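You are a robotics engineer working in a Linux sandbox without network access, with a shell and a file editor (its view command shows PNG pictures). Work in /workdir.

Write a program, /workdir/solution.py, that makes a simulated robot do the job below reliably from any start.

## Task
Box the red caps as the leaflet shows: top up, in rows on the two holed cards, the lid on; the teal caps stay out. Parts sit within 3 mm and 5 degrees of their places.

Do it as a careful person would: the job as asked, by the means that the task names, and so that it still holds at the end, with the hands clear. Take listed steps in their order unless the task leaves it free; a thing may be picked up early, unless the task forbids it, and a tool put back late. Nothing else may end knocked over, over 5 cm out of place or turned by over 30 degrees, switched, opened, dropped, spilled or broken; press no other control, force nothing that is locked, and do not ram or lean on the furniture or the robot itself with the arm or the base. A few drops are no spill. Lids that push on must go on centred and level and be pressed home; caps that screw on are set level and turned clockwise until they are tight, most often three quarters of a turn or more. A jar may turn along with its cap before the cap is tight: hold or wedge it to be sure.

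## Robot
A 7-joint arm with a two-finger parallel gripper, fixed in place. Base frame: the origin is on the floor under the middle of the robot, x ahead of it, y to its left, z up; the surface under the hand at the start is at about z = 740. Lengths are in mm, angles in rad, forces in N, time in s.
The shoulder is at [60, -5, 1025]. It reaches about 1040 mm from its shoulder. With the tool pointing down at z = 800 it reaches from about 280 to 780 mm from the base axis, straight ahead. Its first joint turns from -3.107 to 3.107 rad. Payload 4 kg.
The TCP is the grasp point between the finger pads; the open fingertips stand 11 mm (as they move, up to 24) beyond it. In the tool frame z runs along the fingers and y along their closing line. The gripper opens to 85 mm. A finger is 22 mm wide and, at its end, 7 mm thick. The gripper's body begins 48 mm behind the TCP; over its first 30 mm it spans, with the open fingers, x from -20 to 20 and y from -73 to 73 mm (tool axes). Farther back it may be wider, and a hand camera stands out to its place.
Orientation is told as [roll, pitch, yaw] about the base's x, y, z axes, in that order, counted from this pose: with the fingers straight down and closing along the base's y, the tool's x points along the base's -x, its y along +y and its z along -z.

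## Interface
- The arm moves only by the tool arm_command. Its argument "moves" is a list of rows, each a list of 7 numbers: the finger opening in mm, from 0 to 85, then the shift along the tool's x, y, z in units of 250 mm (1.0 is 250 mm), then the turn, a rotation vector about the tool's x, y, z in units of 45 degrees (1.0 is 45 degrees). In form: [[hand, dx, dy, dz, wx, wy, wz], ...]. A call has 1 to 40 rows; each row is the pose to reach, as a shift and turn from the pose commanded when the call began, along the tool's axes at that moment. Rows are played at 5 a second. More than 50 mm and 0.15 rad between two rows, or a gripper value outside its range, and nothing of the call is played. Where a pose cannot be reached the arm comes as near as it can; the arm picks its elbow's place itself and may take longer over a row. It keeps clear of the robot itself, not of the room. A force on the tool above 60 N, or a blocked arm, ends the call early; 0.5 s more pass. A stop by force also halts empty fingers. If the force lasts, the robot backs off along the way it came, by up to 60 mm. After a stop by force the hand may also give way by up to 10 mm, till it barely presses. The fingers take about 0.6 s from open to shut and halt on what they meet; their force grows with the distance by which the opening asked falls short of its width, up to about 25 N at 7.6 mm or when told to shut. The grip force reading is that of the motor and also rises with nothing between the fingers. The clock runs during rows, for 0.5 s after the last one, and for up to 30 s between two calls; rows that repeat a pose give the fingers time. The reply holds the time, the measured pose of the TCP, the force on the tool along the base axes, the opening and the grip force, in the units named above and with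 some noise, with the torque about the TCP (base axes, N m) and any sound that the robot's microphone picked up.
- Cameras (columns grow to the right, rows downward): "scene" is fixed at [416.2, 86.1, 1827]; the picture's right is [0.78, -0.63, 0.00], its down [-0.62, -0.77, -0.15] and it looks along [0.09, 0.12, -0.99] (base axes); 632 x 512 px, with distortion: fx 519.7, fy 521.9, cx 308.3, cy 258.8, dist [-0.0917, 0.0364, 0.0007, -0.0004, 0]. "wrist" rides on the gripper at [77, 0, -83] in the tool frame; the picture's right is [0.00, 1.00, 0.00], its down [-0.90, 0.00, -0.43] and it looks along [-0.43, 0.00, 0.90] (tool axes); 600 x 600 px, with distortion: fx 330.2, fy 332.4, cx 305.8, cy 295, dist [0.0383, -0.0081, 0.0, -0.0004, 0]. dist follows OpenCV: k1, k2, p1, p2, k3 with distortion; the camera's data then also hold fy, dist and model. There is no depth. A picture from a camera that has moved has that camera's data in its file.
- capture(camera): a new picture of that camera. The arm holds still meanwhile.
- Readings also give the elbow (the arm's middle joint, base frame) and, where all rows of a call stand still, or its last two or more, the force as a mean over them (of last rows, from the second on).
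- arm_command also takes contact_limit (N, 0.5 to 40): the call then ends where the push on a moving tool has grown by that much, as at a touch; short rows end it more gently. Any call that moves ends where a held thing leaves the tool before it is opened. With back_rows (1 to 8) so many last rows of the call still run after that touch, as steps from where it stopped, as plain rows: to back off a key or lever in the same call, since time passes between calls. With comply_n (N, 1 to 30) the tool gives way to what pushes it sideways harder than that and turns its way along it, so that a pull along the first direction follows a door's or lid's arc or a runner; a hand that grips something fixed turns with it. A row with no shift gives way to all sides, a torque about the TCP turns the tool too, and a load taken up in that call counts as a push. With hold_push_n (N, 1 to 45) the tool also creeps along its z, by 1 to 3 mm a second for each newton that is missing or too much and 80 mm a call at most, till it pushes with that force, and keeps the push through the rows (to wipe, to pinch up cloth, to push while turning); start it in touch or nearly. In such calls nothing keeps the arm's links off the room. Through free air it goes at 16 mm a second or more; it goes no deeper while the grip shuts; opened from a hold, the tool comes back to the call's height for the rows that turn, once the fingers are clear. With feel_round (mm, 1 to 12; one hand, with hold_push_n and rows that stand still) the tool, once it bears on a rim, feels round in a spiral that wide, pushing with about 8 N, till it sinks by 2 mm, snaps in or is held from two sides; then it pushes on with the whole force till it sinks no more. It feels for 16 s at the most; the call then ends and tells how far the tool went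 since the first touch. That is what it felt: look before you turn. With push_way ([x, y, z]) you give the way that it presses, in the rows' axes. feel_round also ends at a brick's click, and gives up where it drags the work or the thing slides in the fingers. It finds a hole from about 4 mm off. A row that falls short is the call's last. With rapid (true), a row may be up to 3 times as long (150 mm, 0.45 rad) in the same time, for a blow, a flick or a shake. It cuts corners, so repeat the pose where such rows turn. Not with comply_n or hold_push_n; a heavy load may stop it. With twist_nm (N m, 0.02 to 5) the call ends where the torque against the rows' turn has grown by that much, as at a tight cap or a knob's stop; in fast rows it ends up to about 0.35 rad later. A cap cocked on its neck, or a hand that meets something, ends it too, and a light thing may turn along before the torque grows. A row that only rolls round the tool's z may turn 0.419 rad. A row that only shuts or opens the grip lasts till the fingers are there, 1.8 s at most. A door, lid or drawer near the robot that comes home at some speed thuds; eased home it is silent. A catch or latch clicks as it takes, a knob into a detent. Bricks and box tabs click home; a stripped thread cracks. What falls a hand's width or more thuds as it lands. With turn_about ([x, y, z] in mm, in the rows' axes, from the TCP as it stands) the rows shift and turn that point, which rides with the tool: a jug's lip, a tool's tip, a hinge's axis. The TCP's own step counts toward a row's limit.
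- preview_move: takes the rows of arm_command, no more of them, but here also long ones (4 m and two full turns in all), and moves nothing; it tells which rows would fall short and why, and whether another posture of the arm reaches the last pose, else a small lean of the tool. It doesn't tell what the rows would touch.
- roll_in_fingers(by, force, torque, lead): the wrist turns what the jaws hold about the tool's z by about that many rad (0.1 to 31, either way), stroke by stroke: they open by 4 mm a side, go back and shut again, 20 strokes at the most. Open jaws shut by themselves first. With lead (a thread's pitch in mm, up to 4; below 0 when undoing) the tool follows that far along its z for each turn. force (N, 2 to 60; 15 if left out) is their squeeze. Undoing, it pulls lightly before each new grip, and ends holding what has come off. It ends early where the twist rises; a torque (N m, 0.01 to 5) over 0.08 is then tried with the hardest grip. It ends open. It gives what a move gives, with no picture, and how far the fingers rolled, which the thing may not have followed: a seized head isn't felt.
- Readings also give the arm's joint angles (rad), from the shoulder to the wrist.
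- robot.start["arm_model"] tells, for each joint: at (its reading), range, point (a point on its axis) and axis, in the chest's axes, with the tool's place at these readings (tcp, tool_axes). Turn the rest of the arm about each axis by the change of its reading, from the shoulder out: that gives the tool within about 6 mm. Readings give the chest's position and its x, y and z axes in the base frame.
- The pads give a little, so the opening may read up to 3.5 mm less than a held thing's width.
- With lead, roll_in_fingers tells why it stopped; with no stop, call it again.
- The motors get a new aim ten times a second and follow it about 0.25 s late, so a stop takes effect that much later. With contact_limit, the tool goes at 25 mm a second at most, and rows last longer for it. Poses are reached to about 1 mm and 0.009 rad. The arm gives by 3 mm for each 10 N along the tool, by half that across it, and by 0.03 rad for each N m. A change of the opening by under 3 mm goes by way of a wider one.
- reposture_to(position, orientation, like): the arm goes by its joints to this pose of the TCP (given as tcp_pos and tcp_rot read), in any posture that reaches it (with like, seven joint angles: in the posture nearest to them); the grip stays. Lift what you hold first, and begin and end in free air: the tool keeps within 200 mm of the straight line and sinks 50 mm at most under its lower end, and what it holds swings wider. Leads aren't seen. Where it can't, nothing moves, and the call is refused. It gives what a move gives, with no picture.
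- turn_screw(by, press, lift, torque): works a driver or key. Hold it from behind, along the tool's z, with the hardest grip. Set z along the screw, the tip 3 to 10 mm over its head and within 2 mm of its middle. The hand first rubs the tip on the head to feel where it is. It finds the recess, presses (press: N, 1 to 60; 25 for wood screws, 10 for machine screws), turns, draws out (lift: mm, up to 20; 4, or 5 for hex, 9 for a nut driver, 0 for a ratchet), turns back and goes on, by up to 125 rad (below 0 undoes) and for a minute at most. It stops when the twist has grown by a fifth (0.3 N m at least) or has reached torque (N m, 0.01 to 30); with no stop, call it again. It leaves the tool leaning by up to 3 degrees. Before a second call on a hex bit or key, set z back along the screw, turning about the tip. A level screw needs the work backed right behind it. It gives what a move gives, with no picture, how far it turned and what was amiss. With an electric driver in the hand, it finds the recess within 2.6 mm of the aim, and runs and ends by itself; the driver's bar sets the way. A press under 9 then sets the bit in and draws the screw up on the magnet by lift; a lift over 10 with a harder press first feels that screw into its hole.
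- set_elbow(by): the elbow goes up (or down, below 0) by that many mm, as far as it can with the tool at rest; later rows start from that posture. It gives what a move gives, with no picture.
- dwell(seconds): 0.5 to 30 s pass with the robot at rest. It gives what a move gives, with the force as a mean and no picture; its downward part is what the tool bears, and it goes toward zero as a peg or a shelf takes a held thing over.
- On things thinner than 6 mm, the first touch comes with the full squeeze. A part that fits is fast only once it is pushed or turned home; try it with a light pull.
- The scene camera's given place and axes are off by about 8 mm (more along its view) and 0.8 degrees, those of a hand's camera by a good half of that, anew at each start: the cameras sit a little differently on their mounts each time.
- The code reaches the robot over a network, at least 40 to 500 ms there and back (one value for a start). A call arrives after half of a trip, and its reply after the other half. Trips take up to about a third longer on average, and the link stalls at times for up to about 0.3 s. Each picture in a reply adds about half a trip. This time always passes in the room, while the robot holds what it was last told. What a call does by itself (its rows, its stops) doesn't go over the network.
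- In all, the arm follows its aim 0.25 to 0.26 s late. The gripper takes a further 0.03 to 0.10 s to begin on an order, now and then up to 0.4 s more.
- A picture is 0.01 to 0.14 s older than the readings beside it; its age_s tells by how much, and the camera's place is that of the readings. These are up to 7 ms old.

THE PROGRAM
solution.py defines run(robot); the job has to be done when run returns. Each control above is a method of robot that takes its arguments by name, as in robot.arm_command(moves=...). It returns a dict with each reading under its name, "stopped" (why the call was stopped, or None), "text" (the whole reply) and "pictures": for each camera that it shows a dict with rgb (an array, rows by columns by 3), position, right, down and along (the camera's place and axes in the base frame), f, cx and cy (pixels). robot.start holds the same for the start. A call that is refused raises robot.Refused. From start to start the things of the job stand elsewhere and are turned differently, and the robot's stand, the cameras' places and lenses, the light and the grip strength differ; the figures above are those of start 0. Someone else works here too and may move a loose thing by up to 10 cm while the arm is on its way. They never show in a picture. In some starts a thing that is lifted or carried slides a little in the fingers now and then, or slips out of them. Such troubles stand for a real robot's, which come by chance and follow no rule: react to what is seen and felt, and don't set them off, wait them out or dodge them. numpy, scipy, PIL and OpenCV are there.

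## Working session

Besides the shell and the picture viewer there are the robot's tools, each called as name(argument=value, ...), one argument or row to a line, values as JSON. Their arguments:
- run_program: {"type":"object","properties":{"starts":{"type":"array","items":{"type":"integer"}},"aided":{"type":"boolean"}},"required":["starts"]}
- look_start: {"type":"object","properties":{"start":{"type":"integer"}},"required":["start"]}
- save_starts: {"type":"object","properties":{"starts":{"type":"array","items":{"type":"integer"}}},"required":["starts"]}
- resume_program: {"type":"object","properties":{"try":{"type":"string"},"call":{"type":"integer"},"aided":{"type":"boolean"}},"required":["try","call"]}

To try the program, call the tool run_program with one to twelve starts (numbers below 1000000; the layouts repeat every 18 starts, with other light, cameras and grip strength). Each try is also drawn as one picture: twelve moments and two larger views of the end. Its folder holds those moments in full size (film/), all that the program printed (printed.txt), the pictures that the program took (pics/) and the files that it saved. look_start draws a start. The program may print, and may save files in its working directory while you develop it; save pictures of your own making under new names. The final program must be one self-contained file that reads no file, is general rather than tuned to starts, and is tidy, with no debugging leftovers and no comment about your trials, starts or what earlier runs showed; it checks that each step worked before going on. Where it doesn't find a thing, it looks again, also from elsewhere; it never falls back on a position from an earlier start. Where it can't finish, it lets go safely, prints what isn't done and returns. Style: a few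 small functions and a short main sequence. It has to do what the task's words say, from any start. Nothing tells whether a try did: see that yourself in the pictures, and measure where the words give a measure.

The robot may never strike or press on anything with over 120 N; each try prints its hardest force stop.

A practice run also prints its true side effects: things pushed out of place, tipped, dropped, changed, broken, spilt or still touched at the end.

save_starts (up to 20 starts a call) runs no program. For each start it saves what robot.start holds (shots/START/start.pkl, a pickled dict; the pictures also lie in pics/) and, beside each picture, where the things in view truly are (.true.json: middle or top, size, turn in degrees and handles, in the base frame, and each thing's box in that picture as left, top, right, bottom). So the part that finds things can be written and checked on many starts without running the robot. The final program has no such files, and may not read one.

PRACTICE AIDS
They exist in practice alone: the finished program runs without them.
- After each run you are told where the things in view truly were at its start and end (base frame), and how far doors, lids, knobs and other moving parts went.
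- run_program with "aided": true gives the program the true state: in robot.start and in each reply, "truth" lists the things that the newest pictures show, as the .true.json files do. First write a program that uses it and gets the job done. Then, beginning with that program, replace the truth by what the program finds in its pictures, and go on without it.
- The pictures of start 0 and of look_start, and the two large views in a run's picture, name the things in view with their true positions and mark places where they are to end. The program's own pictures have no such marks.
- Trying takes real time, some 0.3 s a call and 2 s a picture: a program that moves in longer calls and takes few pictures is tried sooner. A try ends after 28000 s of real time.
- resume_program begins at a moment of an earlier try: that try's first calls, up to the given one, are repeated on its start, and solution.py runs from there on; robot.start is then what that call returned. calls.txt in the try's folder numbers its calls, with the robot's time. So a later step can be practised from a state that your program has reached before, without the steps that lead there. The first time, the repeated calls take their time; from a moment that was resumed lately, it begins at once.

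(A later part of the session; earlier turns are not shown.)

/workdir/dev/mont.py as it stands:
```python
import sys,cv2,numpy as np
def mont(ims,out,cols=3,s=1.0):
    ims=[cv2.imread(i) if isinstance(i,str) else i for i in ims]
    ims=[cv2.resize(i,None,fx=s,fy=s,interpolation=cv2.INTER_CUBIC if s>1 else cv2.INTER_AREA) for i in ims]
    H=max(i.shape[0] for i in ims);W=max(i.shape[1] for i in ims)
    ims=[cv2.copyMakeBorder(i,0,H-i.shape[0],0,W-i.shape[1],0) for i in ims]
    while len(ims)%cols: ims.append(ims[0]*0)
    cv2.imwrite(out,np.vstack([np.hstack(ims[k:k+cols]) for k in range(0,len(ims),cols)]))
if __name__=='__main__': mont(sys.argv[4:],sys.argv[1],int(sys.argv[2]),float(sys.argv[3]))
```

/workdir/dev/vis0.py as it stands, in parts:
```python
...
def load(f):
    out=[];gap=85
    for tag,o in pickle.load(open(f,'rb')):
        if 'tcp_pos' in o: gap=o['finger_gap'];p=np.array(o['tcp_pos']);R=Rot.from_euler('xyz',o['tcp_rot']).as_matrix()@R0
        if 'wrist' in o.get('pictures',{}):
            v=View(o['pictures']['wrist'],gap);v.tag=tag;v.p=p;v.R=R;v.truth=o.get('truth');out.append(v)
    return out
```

View /workdir/dev/v15_L1.png

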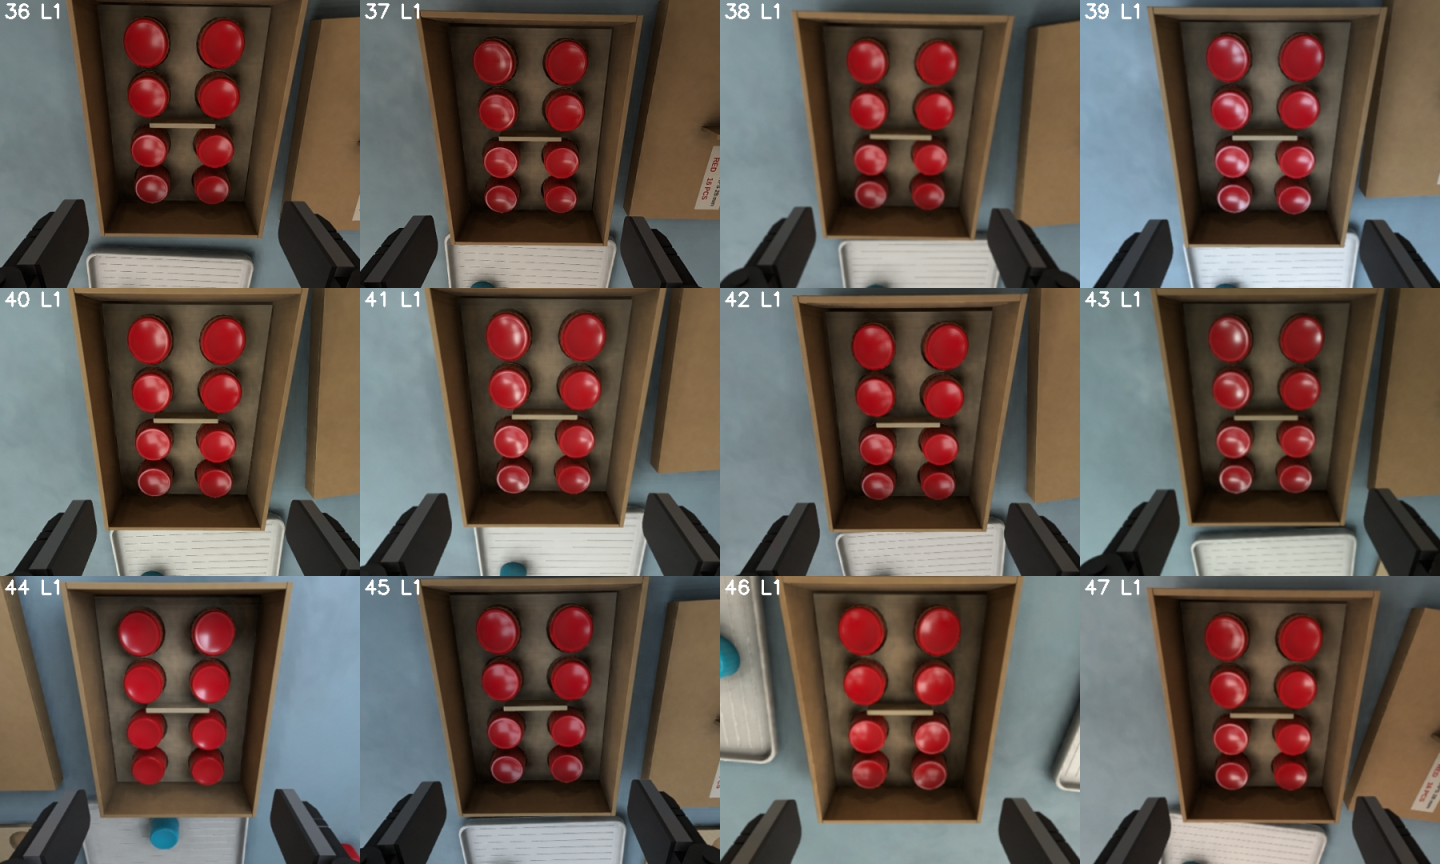

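View /workdir/dev/v15_L2.png

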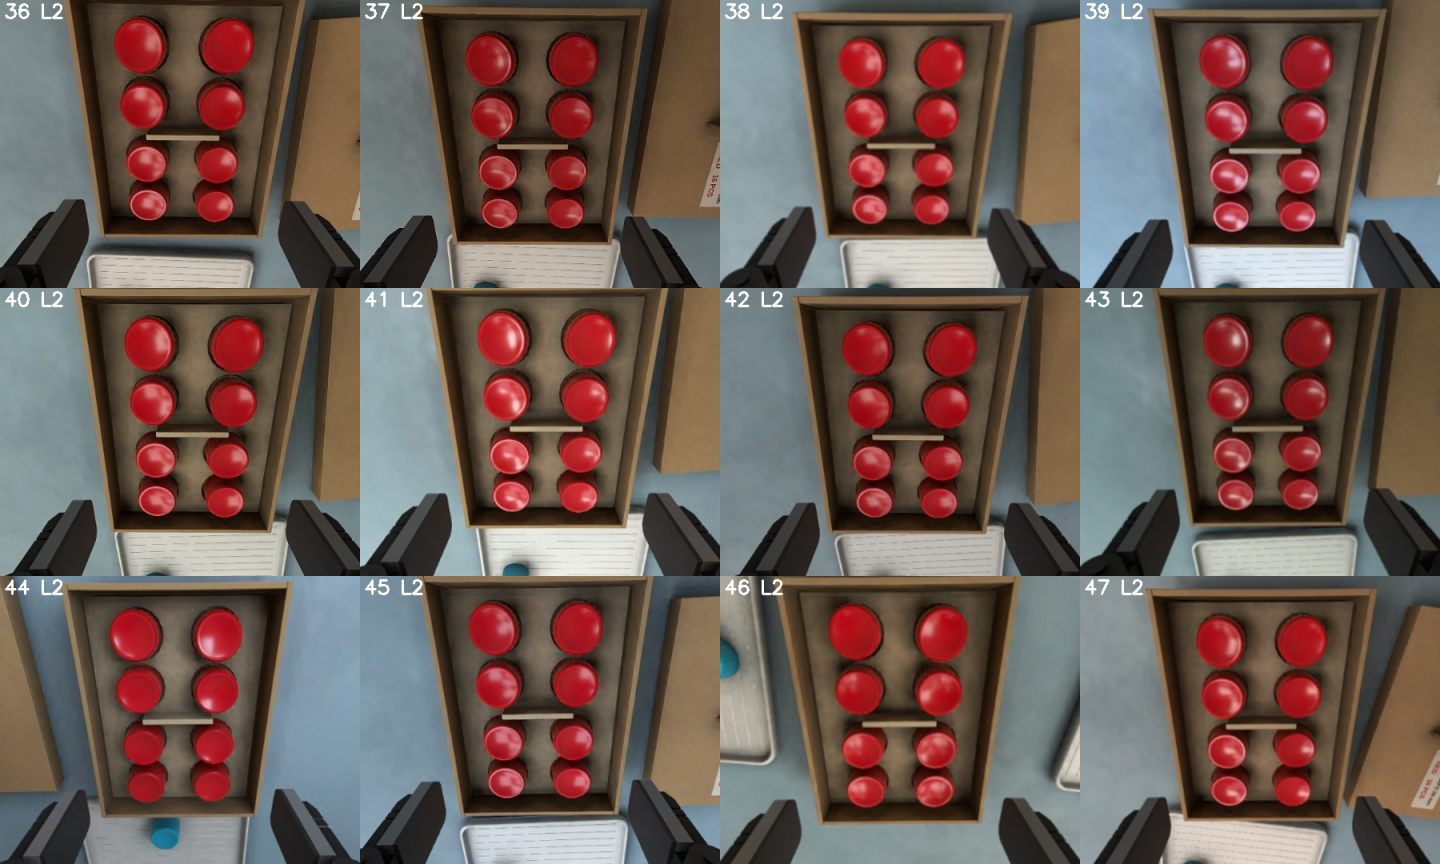

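run_program(
  starts=[48,49,50,51,52,53,24,26,27,30,31,32],
)

```text
start 48: the program ran to its end; ended at 840 s after 527 calls; force stops 0; side effects: none; picture: runs/016_start48/film.png
truly, at the start (base frame, mm): cap carton middle [577.0, 183.0, 767.0], turned -88.0 degrees; holed card middle [742.0, 408.0, 752.0], turned -91.0 degrees; drained cap middle [522.0, 401.0, 754.0], turned 139.0 degrees; drained cap middle [391.0, 249.0, 750.0], turned -175.0 degrees; drained cap middle [677.0, 522.0, 750.0], turned -85.0 degrees; drained cap middle [592.0, 543.0, 750.0], turned 155.0 degrees; drained cap middle [471.0, 547.0, 750.0], turned -122.0 degrees; drained cap middle [443.0, 187.0, 750.0], turned 139.0 degrees; drained cap middle [320.0, 342.0, 750.0], turned 5.0 degrees; drained cap middle [581.0, 434.0, 754.0], turned 27.0 degrees; holed card middle [754.0, -24.0, 752.0], turned -89.0 degrees; drained cap middle [307.0, 3.0, 750.0], turned 66.0 degrees; drained cap middle [587.0, -42.0, 754.0], turned -1.0 degrees; drained cap middle [576.0, 16.0, 754.0], turned 30.0 degrees; drained cap middle [375.0, -64.0, 750.0], turned 160.0 degrees; drained cap middle [774.0, -149.0, 750.0], turned -139.0 degrees
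truly, at the end (base frame, mm): carton lid middle [576.0, 184.0, 798.0], turned -88.0 degrees; drained cap middle [574.0, 342.0, 754.0], turned 110.0 degrees; draining tray middle [575.0, -35.0, 746.0], turned -90.0 degrees; draining tray middle [575.0, 395.0, 746.0], turned -90.0 degrees; cap packing leaflet middle [934.0, 164.0, 873.0], turned -91.0 degrees
Done: both cards and all 16 red caps are in the carton, and the lid is on.

start 49: the program ran to its end; ended at 822 s after 497 calls; force stops 0; side effects: none; picture: runs/016_start49/film.png
truly, at the start (base frame, mm): cap carton middle [580.0, 261.0, 767.0], turned -92.0 degrees; holed card middle [751.0, 496.0, 752.0], turned -90.0 degrees; drained cap middle [634.0, 435.0, 754.0], turned 168.0 degrees; drained cap middle [339.0, 545.0, 750.0], turned 131.0 degrees; drained cap middle [376.0, 264.0, 750.0], turned 89.0 degrees; drained cap middle [410.0, 595.0, 750.0], turned 58.0 degrees; drained cap middle [449.0, 387.0, 750.0], turned -55.0 degrees; drained cap middle [489.0, 661.0, 750.0], turned -104.0 degrees; drained cap middle [373.0, 371.0, 750.0], turned -132.0 degrees; drained cap middle [464.0, 329.0, 750.0], turned 108.0 degrees; holed card middle [757.0, 65.0, 752.0], turned -88.0 degrees; drained cap middle [512.0, 129.0, 754.0], turned -168.0 degrees; drained cap middle [428.0, 4.0, 750.0], turned -123.0 degrees; drained cap middle [616.0, -117.0, 750.0], turned -88.0 degrees; drained cap middle [631.0, 34.0, 754.0], turned 123.0 degrees; drained cap middle [450.0, -55.0, 750.0], turned -4.0 degrees
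truly, at the end (base frame, mm): cap carton middle [582.0, 261.0, 767.0], turned -92.0 degrees; carton lid middle [582.0, 262.0, 798.0], turned -92.0 degrees; drained cap middle [522.0, 65.0, 754.0], turned -50.0 degrees; draining tray middle [575.0, 65.0, 746.0], turned -90.0 degrees; drained cap middle [574.0, 442.0, 754.0], turned 110.0 degrees; draining tray middle [575.0, 495.0, 746.0], turned -90.0 degrees; cap packing leaflet middle [943.0, 285.0, 873.0], turned -89.0 degrees
Trouble: the carton is not where it was.
Trouble: the carton is not where it was.
Done: both cards and all 16 red caps are in the carton, and the lid is on.

start 50: the program ran to its end; ended at 914 s after 518 calls; force stops 0; side effects: none; picture: runs/016_start50/film.png
truly, at the start (base frame, mm): cap carton middle [559.0, 206.0, 767.0], turned -90.0 degrees; holed card middle [757.0, 395.0, 752.0], turned -92.0 degrees; drained cap middle [333.0, 323.0, 750.0], turned -23.0 degrees; drained cap middle [580.0, 414.0, 754.0], turned 28.0 degrees; drained cap middle [392.0, 122.0, 750.0], turned 93.0 degrees; drained cap middle [660.0, 571.0, 750.0], turned -162.0 degrees; drained cap middle [396.0, 494.0, 750.0], turned -142.0 degrees; drained cap middle [520.0, 530.0, 750.0], turned 58.0 degrees; drained cap middle [640.0, 445.0, 754.0], turned -155.0 degrees; drained cap middle [627.0, 343.0, 754.0], turned -130.0 degrees; holed card middle [751.0, -28.0, 752.0], turned -92.0 degrees; drained cap middle [598.0, -50.0, 754.0], turned 67.0 degrees; drained cap middle [402.0, -43.0, 750.0], turned 90.0 degrees; drained cap middle [445.0, -123.0, 750.0], turned -139.0 degrees; drained cap middle [603.0, -200.0, 750.0], turned -20.0 degrees; drained cap middle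 [444.0, 185.0, 750.0], turned -64.0 degrees
truly, at the end (base frame, mm): carton lid middle [562.0, 207.0, 798.0], turned -89.0 degrees; drained cap middle [574.0, 342.0, 754.0], turned 110.0 degrees; drained cap middle [522.0, -35.0, 754.0], turned -50.0 degrees; draining tray middle [575.0, -35.0, 746.0], turned -90.0 degrees; draining tray middle [575.0, 395.0, 746.0], turned -90.0 degrees; cap packing leaflet middle [930.0, 131.0, 873.0], turned -90.0 degrees
Done: both cards and all 16 red caps are in the carton, and the lid is on.

start 51: the program ran to its end; ended at 1021 s after 594 calls; force stops 0; side effects: none; picture: runs/016_start51/film.png
truly, at the start (base frame, mm): cap carton middle [448.0, 116.0, 767.0], turned 167.0 degrees; holed card middle [808.0, 373.0, 752.0], turned -94.0 degrees; drained cap middle [571.0, 502.0, 750.0], turned -116.0 degrees; drained cap middle [675.0, 295.0, 754.0], turned -165.0 degrees; drained cap middle [536.0, 230.0, 750.0], turned 91.0 degrees; drained cap middle [682.0, 356.0, 754.0], turned 24.0 degrees; drained cap middle [638.0, 118.0, 750.0], turned 131.0 degrees; drained cap middle [700.0, 489.0, 750.0], turned -122.0 degrees; drained cap middle [415.0, 266.0, 750.0], turned -93.0 degrees; drained cap middle [642.0, 514.0, 750.0], turned -106.0 degrees; holed card middle [827.0, -152.0, 752.0], turned -96.0 degrees; drained cap middle [392.0, -58.0, 750.0], turned -46.0 degrees; drained cap middle [686.0, -56.0, 754.0], turned -157.0 degrees; drained cap middle [618.0, 42.0, 750.0], turned 149.0 degrees; drained cap middle [454.0, 2.0, 750.0], turned 8.0 degrees; drained cap middle [721.0, -240.0, 750.0], turned 23.0 degrees
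truly, at the end (base frame, mm): carton lid middle [448.0, 115.0, 798.0], turned -12.0 degrees; drained cap middle [572.0, -85.0, 754.0], turned -50.0 degrees; drained cap middle [624.0, 292.0, 754.0], turned 110.0 degrees; draining tray middle [625.0, -85.0, 746.0], turned -90.0 degrees; draining tray middle [625.0, 345.0, 746.0], turned -90.0 degrees
Done: both cards and all 16 red caps are in the carton, and the lid is on.

start 52: the program ran to its end; ended at 882 s after 514 calls; force stops 0; side effects: none; picture: runs/016_start52/film.png
truly, at the start (base frame, mm): cap carton middle [572.0, 230.0, 767.0], turned -95.0 degrees; holed card middle [757.0, 445.0, 752.0], turned -92.0 degrees; drained cap middle [735.0, 606.0, 750.0], turned -37.0 degrees; drained cap middle [369.0, 310.0, 750.0], turned 23.0 degrees; drained cap middle [511.0, 410.0, 754.0], turned -92.0 degrees; drained cap middle [446.0, 571.0, 750.0], turned 35.0 degrees; drained cap middle [380.0, 394.0, 750.0], turned 41.0 degrees; drained cap middle [551.0, 612.0, 750.0], turned 126.0 degrees; drained cap middle [507.0, 488.0, 754.0], turned 145.0 degrees; drained cap middle [639.0, 417.0, 754.0], turned -68.0 degrees; holed card middle [747.0, 8.0, 752.0], turned -91.0 degrees; drained cap middle [459.0, 310.0, 750.0], turned 144.0 degrees; drained cap middle [421.0, 48.0, 750.0], turned 72.0 degrees; drained cap middle [366.0, -76.0, 750.0], turned 172.0 degrees; drained cap middle [616.0, -41.0, 754.0], turned -19.0 degrees; drained cap middle [701.0, -117.0, 750.0], turned 5.0 degrees
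truly, at the end (base frame, mm): cap carton middle [570.0, 232.0, 767.0], turned -95.0 degrees; carton lid middle [570.0, 231.0, 798.0], turned -95.0 degrees; drained cap middle [574.0, 392.0, 754.0], turned 110.0 degrees; drained cap middle [522.0, 15.0, 754.0], turned -50.0 degrees; draining tray middle [575.0, 15.0, 746.0], turned -90.0 degrees; draining tray middle [575.0, 445.0, 746.0], turned -90.0 degrees; cap packing leaflet middle [934.0, 230.0, 873.0], turned -90.0 degrees
Done: both cards and all 16 red caps are in the carton, and the lid is on.

start 53: the program ran to its end; ended at 856 s after 495 calls; force stops 0; side effects: none; picture: runs/016_start53/film.png
truly, at the start (base frame, mm): cap carton middle [573.0, 260.0, 767.0], turned -86.0 degrees; holed card middle [757.0, 491.0, 752.0], turned -97.0 degrees; drained cap middle [515.0, 493.0, 754.0], turned 176.0 degrees; drained cap middle [392.0, 411.0, 750.0], turned 151.0 degrees; drained cap middle [369.0, 468.0, 750.0], turned 124.0 degrees; drained cap middle [459.0, 324.0, 750.0], turned -16.0 degrees; drained cap middle [572.0, 653.0, 750.0], turned -33.0 degrees; drained cap middle [465.0, 379.0, 750.0], turned -39.0 degrees; drained cap middle [510.0, 549.0, 754.0], turned -117.0 degrees; drained cap middle [424.0, 633.0, 750.0], turned -154.0 degrees; holed card middle [757.0, 93.0, 752.0], turned -92.0 degrees; drained cap middle [401.0, 134.0, 750.0], turned -156.0 degrees; drained cap middle [390.0, 312.0, 750.0], turned 124.0 degrees; drained cap middle [434.0, 250.0, 750.0], turned -74.0 degrees; drained cap middle [797.0, -49.0, 750.0], turned 139.0 degrees; drained cap middle [391.0, 78.0, 750.0], turned 16.0 degrees
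truly, at the end (base frame, mm): carton lid middle [573.0, 260.0, 798.0], turned -86.0 degrees; drained cap middle [522.0, 65.0, 754.0], turned -50.0 degrees; draining tray middle [575.0, 65.0, 746.0], turned -90.0 degrees; drained cap middle [574.0, 442.0, 754.0], turned 110.0 degrees; draining tray middle [575.0, 495.0, 746.0], turned -90.0 degrees; cap packing leaflet middle [943.0, 296.0, 873.0], turned -90.0 degrees
Done: both cards and all 16 red caps are in the carton, and the lid is on.

start 24: the program ran to its end; ended at 897 s after 542 calls; force stops 0; side effects: none; picture: runs/016_start24/film.png
truly, at the start (base frame, mm): cap carton middle [574.0, 120.0, 767.0], turned -95.0 degrees; holed card middle [748.0, 338.0, 752.0], turned -88.0 degrees; drained cap middle [372.0, 378.0, 750.0], turned -41.0 degrees; drained cap middle [588.0, 403.0, 754.0], turned -24.0 degrees; drained cap middle [523.0, 276.0, 754.0], turned -166.0 degrees; drained cap middle [766.0, 466.0, 750.0], turned -52.0 degrees; drained cap middle [577.0, 347.0, 754.0], turned 70.0 degrees; drained cap middle [365.0, 293.0, 750.0], turned -59.0 degrees; drained cap middle [701.0, 465.0, 750.0], turned 170.0 degrees; drained cap middle [422.0, 470.0, 750.0], turned 1.0 degrees; holed card middle [757.0, -85.0, 752.0], turned -88.0 degrees; drained cap middle [430.0, 270.0, 750.0], turned 26.0 degrees; drained cap middle [695.0, -219.0, 750.0], turned -92.0 degrees; drained cap middle [462.0, -223.0, 750.0], turned 46.0 degrees; drained cap middle [431.0, -136.0, 750.0], turned 41.0 degrees; drained cap middle [433.0, 195.0, 750.0], turned -44.0 degrees
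truly, at the end (base frame, mm): cap carton middle [572.0, 120.0, 767.0], turned -95.0 degrees; carton lid middle [572.0, 120.0, 798.0], turned -96.0 degrees; drained cap middle [522.0, -85.0, 754.0], turned -50.0 degrees; draining tray middle [575.0, -85.0, 746.0], turned -90.0 degrees; drained cap middle [574.0, 292.0, 754.0], turned 110.0 degrees; draining tray middle [575.0, 345.0, 746.0], turned -90.0 degrees; cap packing leaflet middle [934.0, 130.0, 873.0], turned -90.0 degrees
Done: both cards and all 16 red caps are in the carton, and the lid is on.

start 26: the program ran to its end; ended at 1022 s after 619 calls; force stops 0; side effects: none; picture: runs/016_start26/film.png
truly, at the start (base frame, mm): cap carton middle [566.0, -108.0, 767.0], turned -92.0 degrees; holed card middle [766.0, 102.0, 752.0], turned -91.0 degrees; drained cap middle [536.0, 133.0, 754.0], turned -90.0 degrees; drained cap middle [652.0, 134.0, 754.0], turned -79.0 degrees; drained cap middle [781.0, 225.0, 750.0], turned 45.0 degrees; drained cap middle [383.0, 81.0, 750.0], turned -12.0 degrees; drained cap middle [357.0, 18.0, 750.0], turned 22.0 degrees; drained cap middle [453.0, 187.0, 750.0], turned 16.0 degrees; drained cap middle [653.0, 65.0, 754.0], turned 176.0 degrees; drained cap middle [328.0, -79.0, 750.0], turned -143.0 degrees; holed card middle [756.0, -310.0, 752.0], turned -88.0 degrees; drained cap middle [383.0, -145.0, 750.0], turned -41.0 degrees; drained cap middle [462.0, -475.0, 750.0], turned 178.0 degrees; drained cap middle [664.0, -469.0, 750.0], turned -90.0 degrees; drained cap middle [635.0, -311.0, 754.0], turned -71.0 degrees; drained cap middle [562.0, -461.0, 750.0], turned -109.0 degrees
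truly, at the end (base frame, mm): cap carton middle [566.0, -108.0, 767.0], turned -91.0 degrees; carton lid middle [567.0, -109.0, 798.0], turned -91.0 degrees; drained cap middle [585.0, 29.0, 754.0], turned 110.0 degrees; draining tray middle [586.0, 82.0, 746.0], turned -90.0 degrees; drained cap middle [529.0, -319.0, 754.0], turned -53.0 degrees; draining tray middle [582.0, -321.0, 746.0], turned -93.0 degrees; cap packing leaflet middle [943.0, -125.0, 873.0], turned -90.0 degrees
Trouble: a card slipped out of the fingers.
Done: both cards and all 16 red caps are in the carton, and the lid is on.

start 27: the program ran to its end; ended at 880 s after 550 calls; force stops 0; side effects: none; picture: runs/016_start27/film.png
truly, at the start (base frame, mm): cap carton middle [575.0, 87.0, 767.0], turned -90.0 degrees; holed card middle [749.0, 292.0, 752.0], turned -88.0 degrees; drained cap middle [620.0, 306.0, 754.0], turned -171.0 degrees; drained cap middle [537.0, 294.0, 754.0], turned -20.0 degrees; drained cap middle [377.0, 286.0, 750.0], turned -67.0 degrees; drained cap middle [740.0, 425.0, 750.0], turned 169.0 degrees; drained cap middle [485.0, 407.0, 750.0], turned 116.0 degrees; drained cap middle [351.0, 138.0, 750.0], turned 133.0 degrees; drained cap middle [512.0, 472.0, 750.0], turned 19.0 degrees; drained cap middle [612.0, 359.0, 754.0], turned 75.0 degrees; holed card middle [757.0, -135.0, 752.0], turned -88.0 degrees; drained cap middle [365.0, -22.0, 750.0], turned 10.0 degrees; drained cap middle [410.0, -205.0, 750.0], turned 25.0 degrees; drained cap middle [638.0, -312.0, 750.0], turned -88.0 degrees; drained cap middle [645.0, -148.0, 754.0], turned -105.0 degrees; drained cap middle [474.0, -259.0, 750.0], turned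 153.0 degrees
truly, at the end (base frame, mm): cap carton middle [576.0, 87.0, 767.0], turned -90.0 degrees; carton lid middle [577.0, 87.0, 798.0], turned -90.0 degrees; drained cap middle [574.0, 242.0, 754.0], turned 110.0 degrees; drained cap middle [527.0, -133.0, 754.0], turned -48.0 degrees; draining tray middle [580.0, -132.0, 746.0], turned -88.0 degrees; draining tray middle [575.0, 295.0, 746.0], turned -90.0 degrees; cap packing leaflet middle [938.0, 95.0, 873.0], turned -89.0 degrees
Trouble: a card slipped out of the fingers.
Done: both cards and all 16 red caps are in the carton, and the lid is on.

start 30: the program ran to its end; ended at 887 s after 507 calls; force stops 0; side effects: none; picture: runs/016_start30/film.png
truly, at the start (base frame, mm): cap carton middle [577.0, 183.0, 767.0], turned -88.0 degrees; holed card middle [742.0, 408.0, 752.0], turned -91.0 degrees; drained cap middle [522.0, 401.0, 754.0], turned 139.0 degrees; drained cap middle [391.0, 249.0, 750.0], turned -175.0 degrees; drained cap middle [676.0, 522.0, 750.0], turned -85.0 degrees; drained cap middle [592.0, 543.0, 750.0], turned 155.0 degrees; drained cap middle [471.0, 547.0, 750.0], turned -122.0 degrees; drained cap middle [443.0, 187.0, 750.0], turned 139.0 degrees; drained cap middle [320.0, 343.0, 750.0], turned 5.0 degrees; drained cap middle [581.0, 434.0, 754.0], turned 27.0 degrees; holed card middle [754.0, -24.0, 752.0], turned -89.0 degrees; drained cap middle [307.0, 4.0, 750.0], turned 66.0 degrees; drained cap middle [587.0, -42.0, 754.0], turned -1.0 degrees; drained cap middle [576.0, 16.0, 754.0], turned 30.0 degrees; drained cap middle [375.0, -64.0, 750.0], turned 160.0 degrees; drained cap middle [774.0, -149.0, 750.0], turned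 -139.0 degrees
truly, at the end (base frame, mm): cap carton middle [579.0, 184.0, 767.0], turned -87.0 degrees; carton lid middle [580.0, 184.0, 798.0], turned -88.0 degrees; drained cap middle [574.0, 342.0, 754.0], turned 110.0 degrees; drained cap middle [522.0, -35.0, 754.0], turned -50.0 degrees; draining tray middle [575.0, -35.0, 746.0], turned -90.0 degrees; draining tray middle [575.0, 395.0, 746.0], turned -90.0 degrees; cap packing leaflet middle [934.0, 165.0, 873.0], turned -91.0 degrees
Done: both cards and all 16 red caps are in the carton, and the lid is on.

start 31: the program ran to its end; ended at 887 s after 524 calls; force stops 0; side effects: none; picture: runs/016_start31/film.png
truly, at the start (base frame, mm): cap carton middle [580.0, 261.0, 767.0], turned -92.0 degrees; holed card middle [751.0, 496.0, 752.0], turned -90.0 degrees; drained cap middle [634.0, 435.0, 754.0], turned 168.0 degrees; drained cap middle [339.0, 545.0, 750.0], turned 131.0 degrees; drained cap middle [376.0, 264.0, 750.0], turned 89.0 degrees; drained cap middle [410.0, 595.0, 750.0], turned 58.0 degrees; drained cap middle [449.0, 387.0, 750.0], turned -55.0 degrees; drained cap middle [489.0, 661.0, 750.0], turned -104.0 degrees; drained cap middle [373.0, 371.0, 750.0], turned -132.0 degrees; drained cap middle [464.0, 329.0, 750.0], turned 108.0 degrees; holed card middle [757.0, 65.0, 752.0], turned -88.0 degrees; drained cap middle [512.0, 129.0, 754.0], turned -168.0 degrees; drained cap middle [428.0, 4.0, 750.0], turned -123.0 degrees; drained cap middle [616.0, -117.0, 750.0], turned -88.0 degrees; drained cap middle [631.0, 34.0, 754.0], turned 123.0 degrees; drained cap middle [450.0, -55.0, 750.0], turned -4.0 degrees
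truly, at the end (base frame, mm): cap carton middle [581.0, 261.0, 767.0], turned -92.0 degrees; carton lid middle [581.0, 260.0, 798.0], turned -92.0 degrees; drained cap middle [522.0, 65.0, 754.0], turned -50.0 degrees; draining tray middle [575.0, 65.0, 746.0], turned -90.0 degrees; drained cap middle [574.0, 442.0, 754.0], turned 110.0 degrees; draining tray middle [575.0, 495.0, 746.0], turned -90.0 degrees; cap packing leaflet middle [943.0, 285.0, 873.0], turned -89.0 degrees
Done: both cards and all 16 red caps are in the carton, and the lid is on.

start 32: the program ran to its end; ended at 1102 s after 643 calls; force stops 0; side effects: none; picture: runs/016_start32/film.png
truly, at the start (base frame, mm): cap carton middle [560.0, 205.0, 767.0], turned -90.0 degrees; holed card middle [757.0, 395.0, 752.0], turned -92.0 degrees; drained cap middle [333.0, 323.0, 750.0], turned -23.0 degrees; drained cap middle [580.0, 414.0, 754.0], turned 28.0 degrees; drained cap middle [392.0, 122.0, 750.0], turned 93.0 degrees; drained cap middle [661.0, 570.0, 750.0], turned -162.0 degrees; drained cap middle [397.0, 494.0, 750.0], turned -142.0 degrees; drained cap middle [521.0, 530.0, 750.0], turned 58.0 degrees; drained cap middle [640.0, 445.0, 754.0], turned -155.0 degrees; drained cap middle [627.0, 343.0, 754.0], turned -130.0 degrees; holed card middle [751.0, -28.0, 752.0], turned -92.0 degrees; drained cap middle [598.0, -50.0, 754.0], turned 67.0 degrees; drained cap middle [402.0, -43.0, 750.0], turned 90.0 degrees; drained cap middle [445.0, -123.0, 750.0], turned -139.0 degrees; drained cap middle [603.0, -200.0, 750.0], turned -20.0 degrees; drained cap middle [444.0, 185.0, 750.0], turned -64.0 degrees
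truly, at the end (base frame, mm): cap carton middle [557.0, 205.0, 767.0], turned -90.0 degrees; carton lid middle [558.0, 205.0, 798.0], turned -90.0 degrees; drained cap middle [574.0, 342.0, 754.0], turned 110.0 degrees; drained cap middle [522.0, -35.0, 754.0], turned -50.0 degrees; draining tray middle [575.0, -35.0, 746.0], turned -90.0 degrees; draining tray middle [575.0, 395.0, 746.0], turned -90.0 degrees; cap packing leaflet middle [930.0, 131.0, 873.0], turned -90.0 degrees
Trouble: a cap does not stand in its place.
Done: both cards and all 16 red caps are in the carton, and the lid is on.
```

```bash
cd /workdir; time python3 dev/verify.py 16 48 49 50 51 52 53 24 26 27 30 31 32
```

```text
(16, 48) layer1 281_wrist.png agree 0.87 max 1.5 mean 0.9  layer2 544_wrist.png agree 0.81 max 1.3 mean 0.8
(16, 49) layer1 284_wrist.png agree 0.93 max 1.1 mean 0.4  layer2 518_wrist.png agree 0.84 max 0.8 mean 0.5
(16, 50) layer1 288_wrist.png agree 0.93 max 1.2 mean 0.8  layer2 538_wrist.png agree 0.88 max 1.8 mean 0.9
(16, 51) layer1 314_wrist.png agree 0.90 max 1.8 mean 0.9  layer2 621_wrist.png agree 0.84 max 2.3 mean 0.9
(16, 52) layer1 288_wrist.png agree 0.91 max 1.8 mean 1.0  layer2 540_wrist.png agree 0.82 max 1.0 mean 0.5
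(16, 53) layer1 268_wrist.png agree 0.92 max 1.2 mean 0.6  layer2 522_wrist.png agree 0.88 max 1.4 mean 0.6
(16, 24) layer1 303_wrist.png agree 0.94 max 0.9 mean 0.5  layer2 567_wrist.png agree 0.88 max 0.8 mean 0.6
(16, 26) layer1 356_wrist.png agree 0.93 max 1.8 mean 1.0  layer2 644_wrist.png agree 0.86 max 1.7 mean 0.9
(16, 27) layer1 332_wrist.png agree 0.93 max 1.4 mean 0.8  layer2 574_wrist.png agree 0.83 max 0.7 mean 0.4
(16, 30) layer1 282_wrist.png agree 0.93 max 1.4 mean 0.8  layer2 531_wrist.png agree 0.84 max 0.9 mean 0.4
(16, 31) layer1 291_wrist.png agree 0.94 max 1.0 mean 0.6  layer2 550_wrist.png agree 0.84 max 1.4 mean 0.8
(16, 32) layer1 301_wrist.png agree 0.92 max 0.9 mean 0.5  layer2 669_wrist.png agree 0.87 max 1.6 mean 0.8
real	3m15.152s
user	6m4.626s
sys	0m9.701s
```

```bash
cd /workdir; for s in 49 26 27 32; do echo == $s; python3 - <<EOF
import glob,json,os
fs=sorted(glob.glob('runs/016_start$s/pics/*wrist.json'),key=lambda f:int(os.path.basename(f).split('_')[0]))
print(' '.join(f"{os.path.basename(f)[:3]}:{json.load(open(f))['position'][2]:.0f}" for f in fs))
EOF
done
```

```text
== 49
000:1180 004:1240 009:1190 012:1190 016:1188 020:1188 024:1188 027:1174 031:978 034:971 039:978 044:916 052:928 057:1123 061:1122 064:1122 068:928 073:1122 076:1122 080:1123 083:928 101:961 106:908 113:932 124:960 128:914 135:932 146:961 151:910 157:931 169:960 174:909 180:931 191:962 196:909 203:930 214:960 219:914 225:932 236:960 240:908 247:931 261:961 265:909 271:931 284:962 288:943 295:957 306:961 310:910 317:932 329:960 333:909 340:932 350:961 354:909 361:930 371:960 375:908 383:931 393:960 397:910 404:931 414:960 418:923 431:909 437:931 448:961 452:924 463:909 470:931 481:960 485:928 496:910 502:930 518:961 522:938 529:953 542:989
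== 26
000:1107 004:1240 009:1189 013:1178 017:1188 020:1188 026:1188 030:1186 034:975 037:972 042:978 048:931 056:946 075:960 080:910 089:929 107:960 111:912 119:931 141:960 145:913 153:932 170:960 174:909 183:930 199:962 204:913 211:932 230:959 234:910 243:931 260:960 264:913 272:930 286:962 291:910 298:933 312:962 316:918 325:1190 328:1184 331:1192 334:1192 338:1187 341:1189 344:1026 347:1012 350:1027 356:960 360:918 367:933 388:961 392:910 400:929 412:961 417:914 424:930 443:962 447:911 453:932 468:957 472:910 479:932 496:963 500:910 507:931 527:961 531:909 539:932 559:962 563:918 577:908 584:930 605:959 610:924 621:910 628:932 644:962 648:926 655:939 671:989
== 27
000:1094 004:1240 009:1190 012:1188 016:1189 020:1190 024:1189 028:1180 032:976 035:972 040:978 045:925 054:942 067:959 072:908 079:930 096:961 100:908 107:931 128:961 132:913 140:930 153:961 158:913 167:930 178:958 182:909 190:931 206:962 210:910 217:929 236:961 241:909 248:932 260:958 264:913 272:930 285:961 289:913 300:1187 303:1190 306:1190 309:1188 312:1190 315:1184 318:1027 322:1010 325:1027 332:960 336:914 343:927 355:959 359:913 367:930 387:960 391:910 397:930 417:960 421:910 427:931 440:962 444:909 450:930 463:959 467:910 474:930 487:960 491:911 497:930 510:958 514:910 521:932 536:960 541:930 552:910 559:931 574:959 578:924 584:939 598:987
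== 32
000:1137 004:1240 009:1191 013:1189 017:1190 020:1191 025:1190 029:1177 033:979 036:972 041:979 046:939 058:951 080:962 084:910 091:934 113:960 118:915 125:933 140:958 145:908 153:930 168:964 173:913 180:932 192:961 197:906 206:930 221:961 225:910 234:932 249:960 253:914 263:931 276:962 280:913 286:932 301:959 306:910 312:928 327:961 331:914 339:931 351:960 354:1026 357:1010 361:1026 365:1190 368:1190 371:1187 374:1190 377:1190 380:1175 384:1028 387:1010 390:1026 396:980 399:979 402:980 406:937 418:909 426:931 449:960 453:910 461:932 478:961 482:910 490:930 504:958 508:909 516:932 530:960 534:911 540:931 554:962 558:911 565:930 588:960 592:923 605:909 611:930 626:958 630:929 643:910 650:933 669:962 673:925 682:936 695:987
```

```bash
cd /workdir; p=runs/016_start49/pics; python3 dev/mont.py dev/t49.png 3 0.8 $p/044_wrist.png $p/052_wrist.png $p/061_wrist.png $p/068_wrist.png $p/083_wrist.png $p/101_wrist.png; p=runs/016_start32/pics; python3 dev/mont.py dev/t32.png 3 0.8 $p/339_wrist.png $p/351_wrist.png $p/357_wrist.png $p/399_wrist.png $p/406_wrist.png $p/449_wrist.png;  p=runs/016_start26/pics; q=runs/016_start27/pics; python3 dev/mont.py dev/t26.png 3 0.8 $p/316_wrist.png $p/338_wrist.png $p/360_wrist.png $q/289_wrist.png $q/303_wrist.png $q/336_wrist.png
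```

```text
(no output)
```

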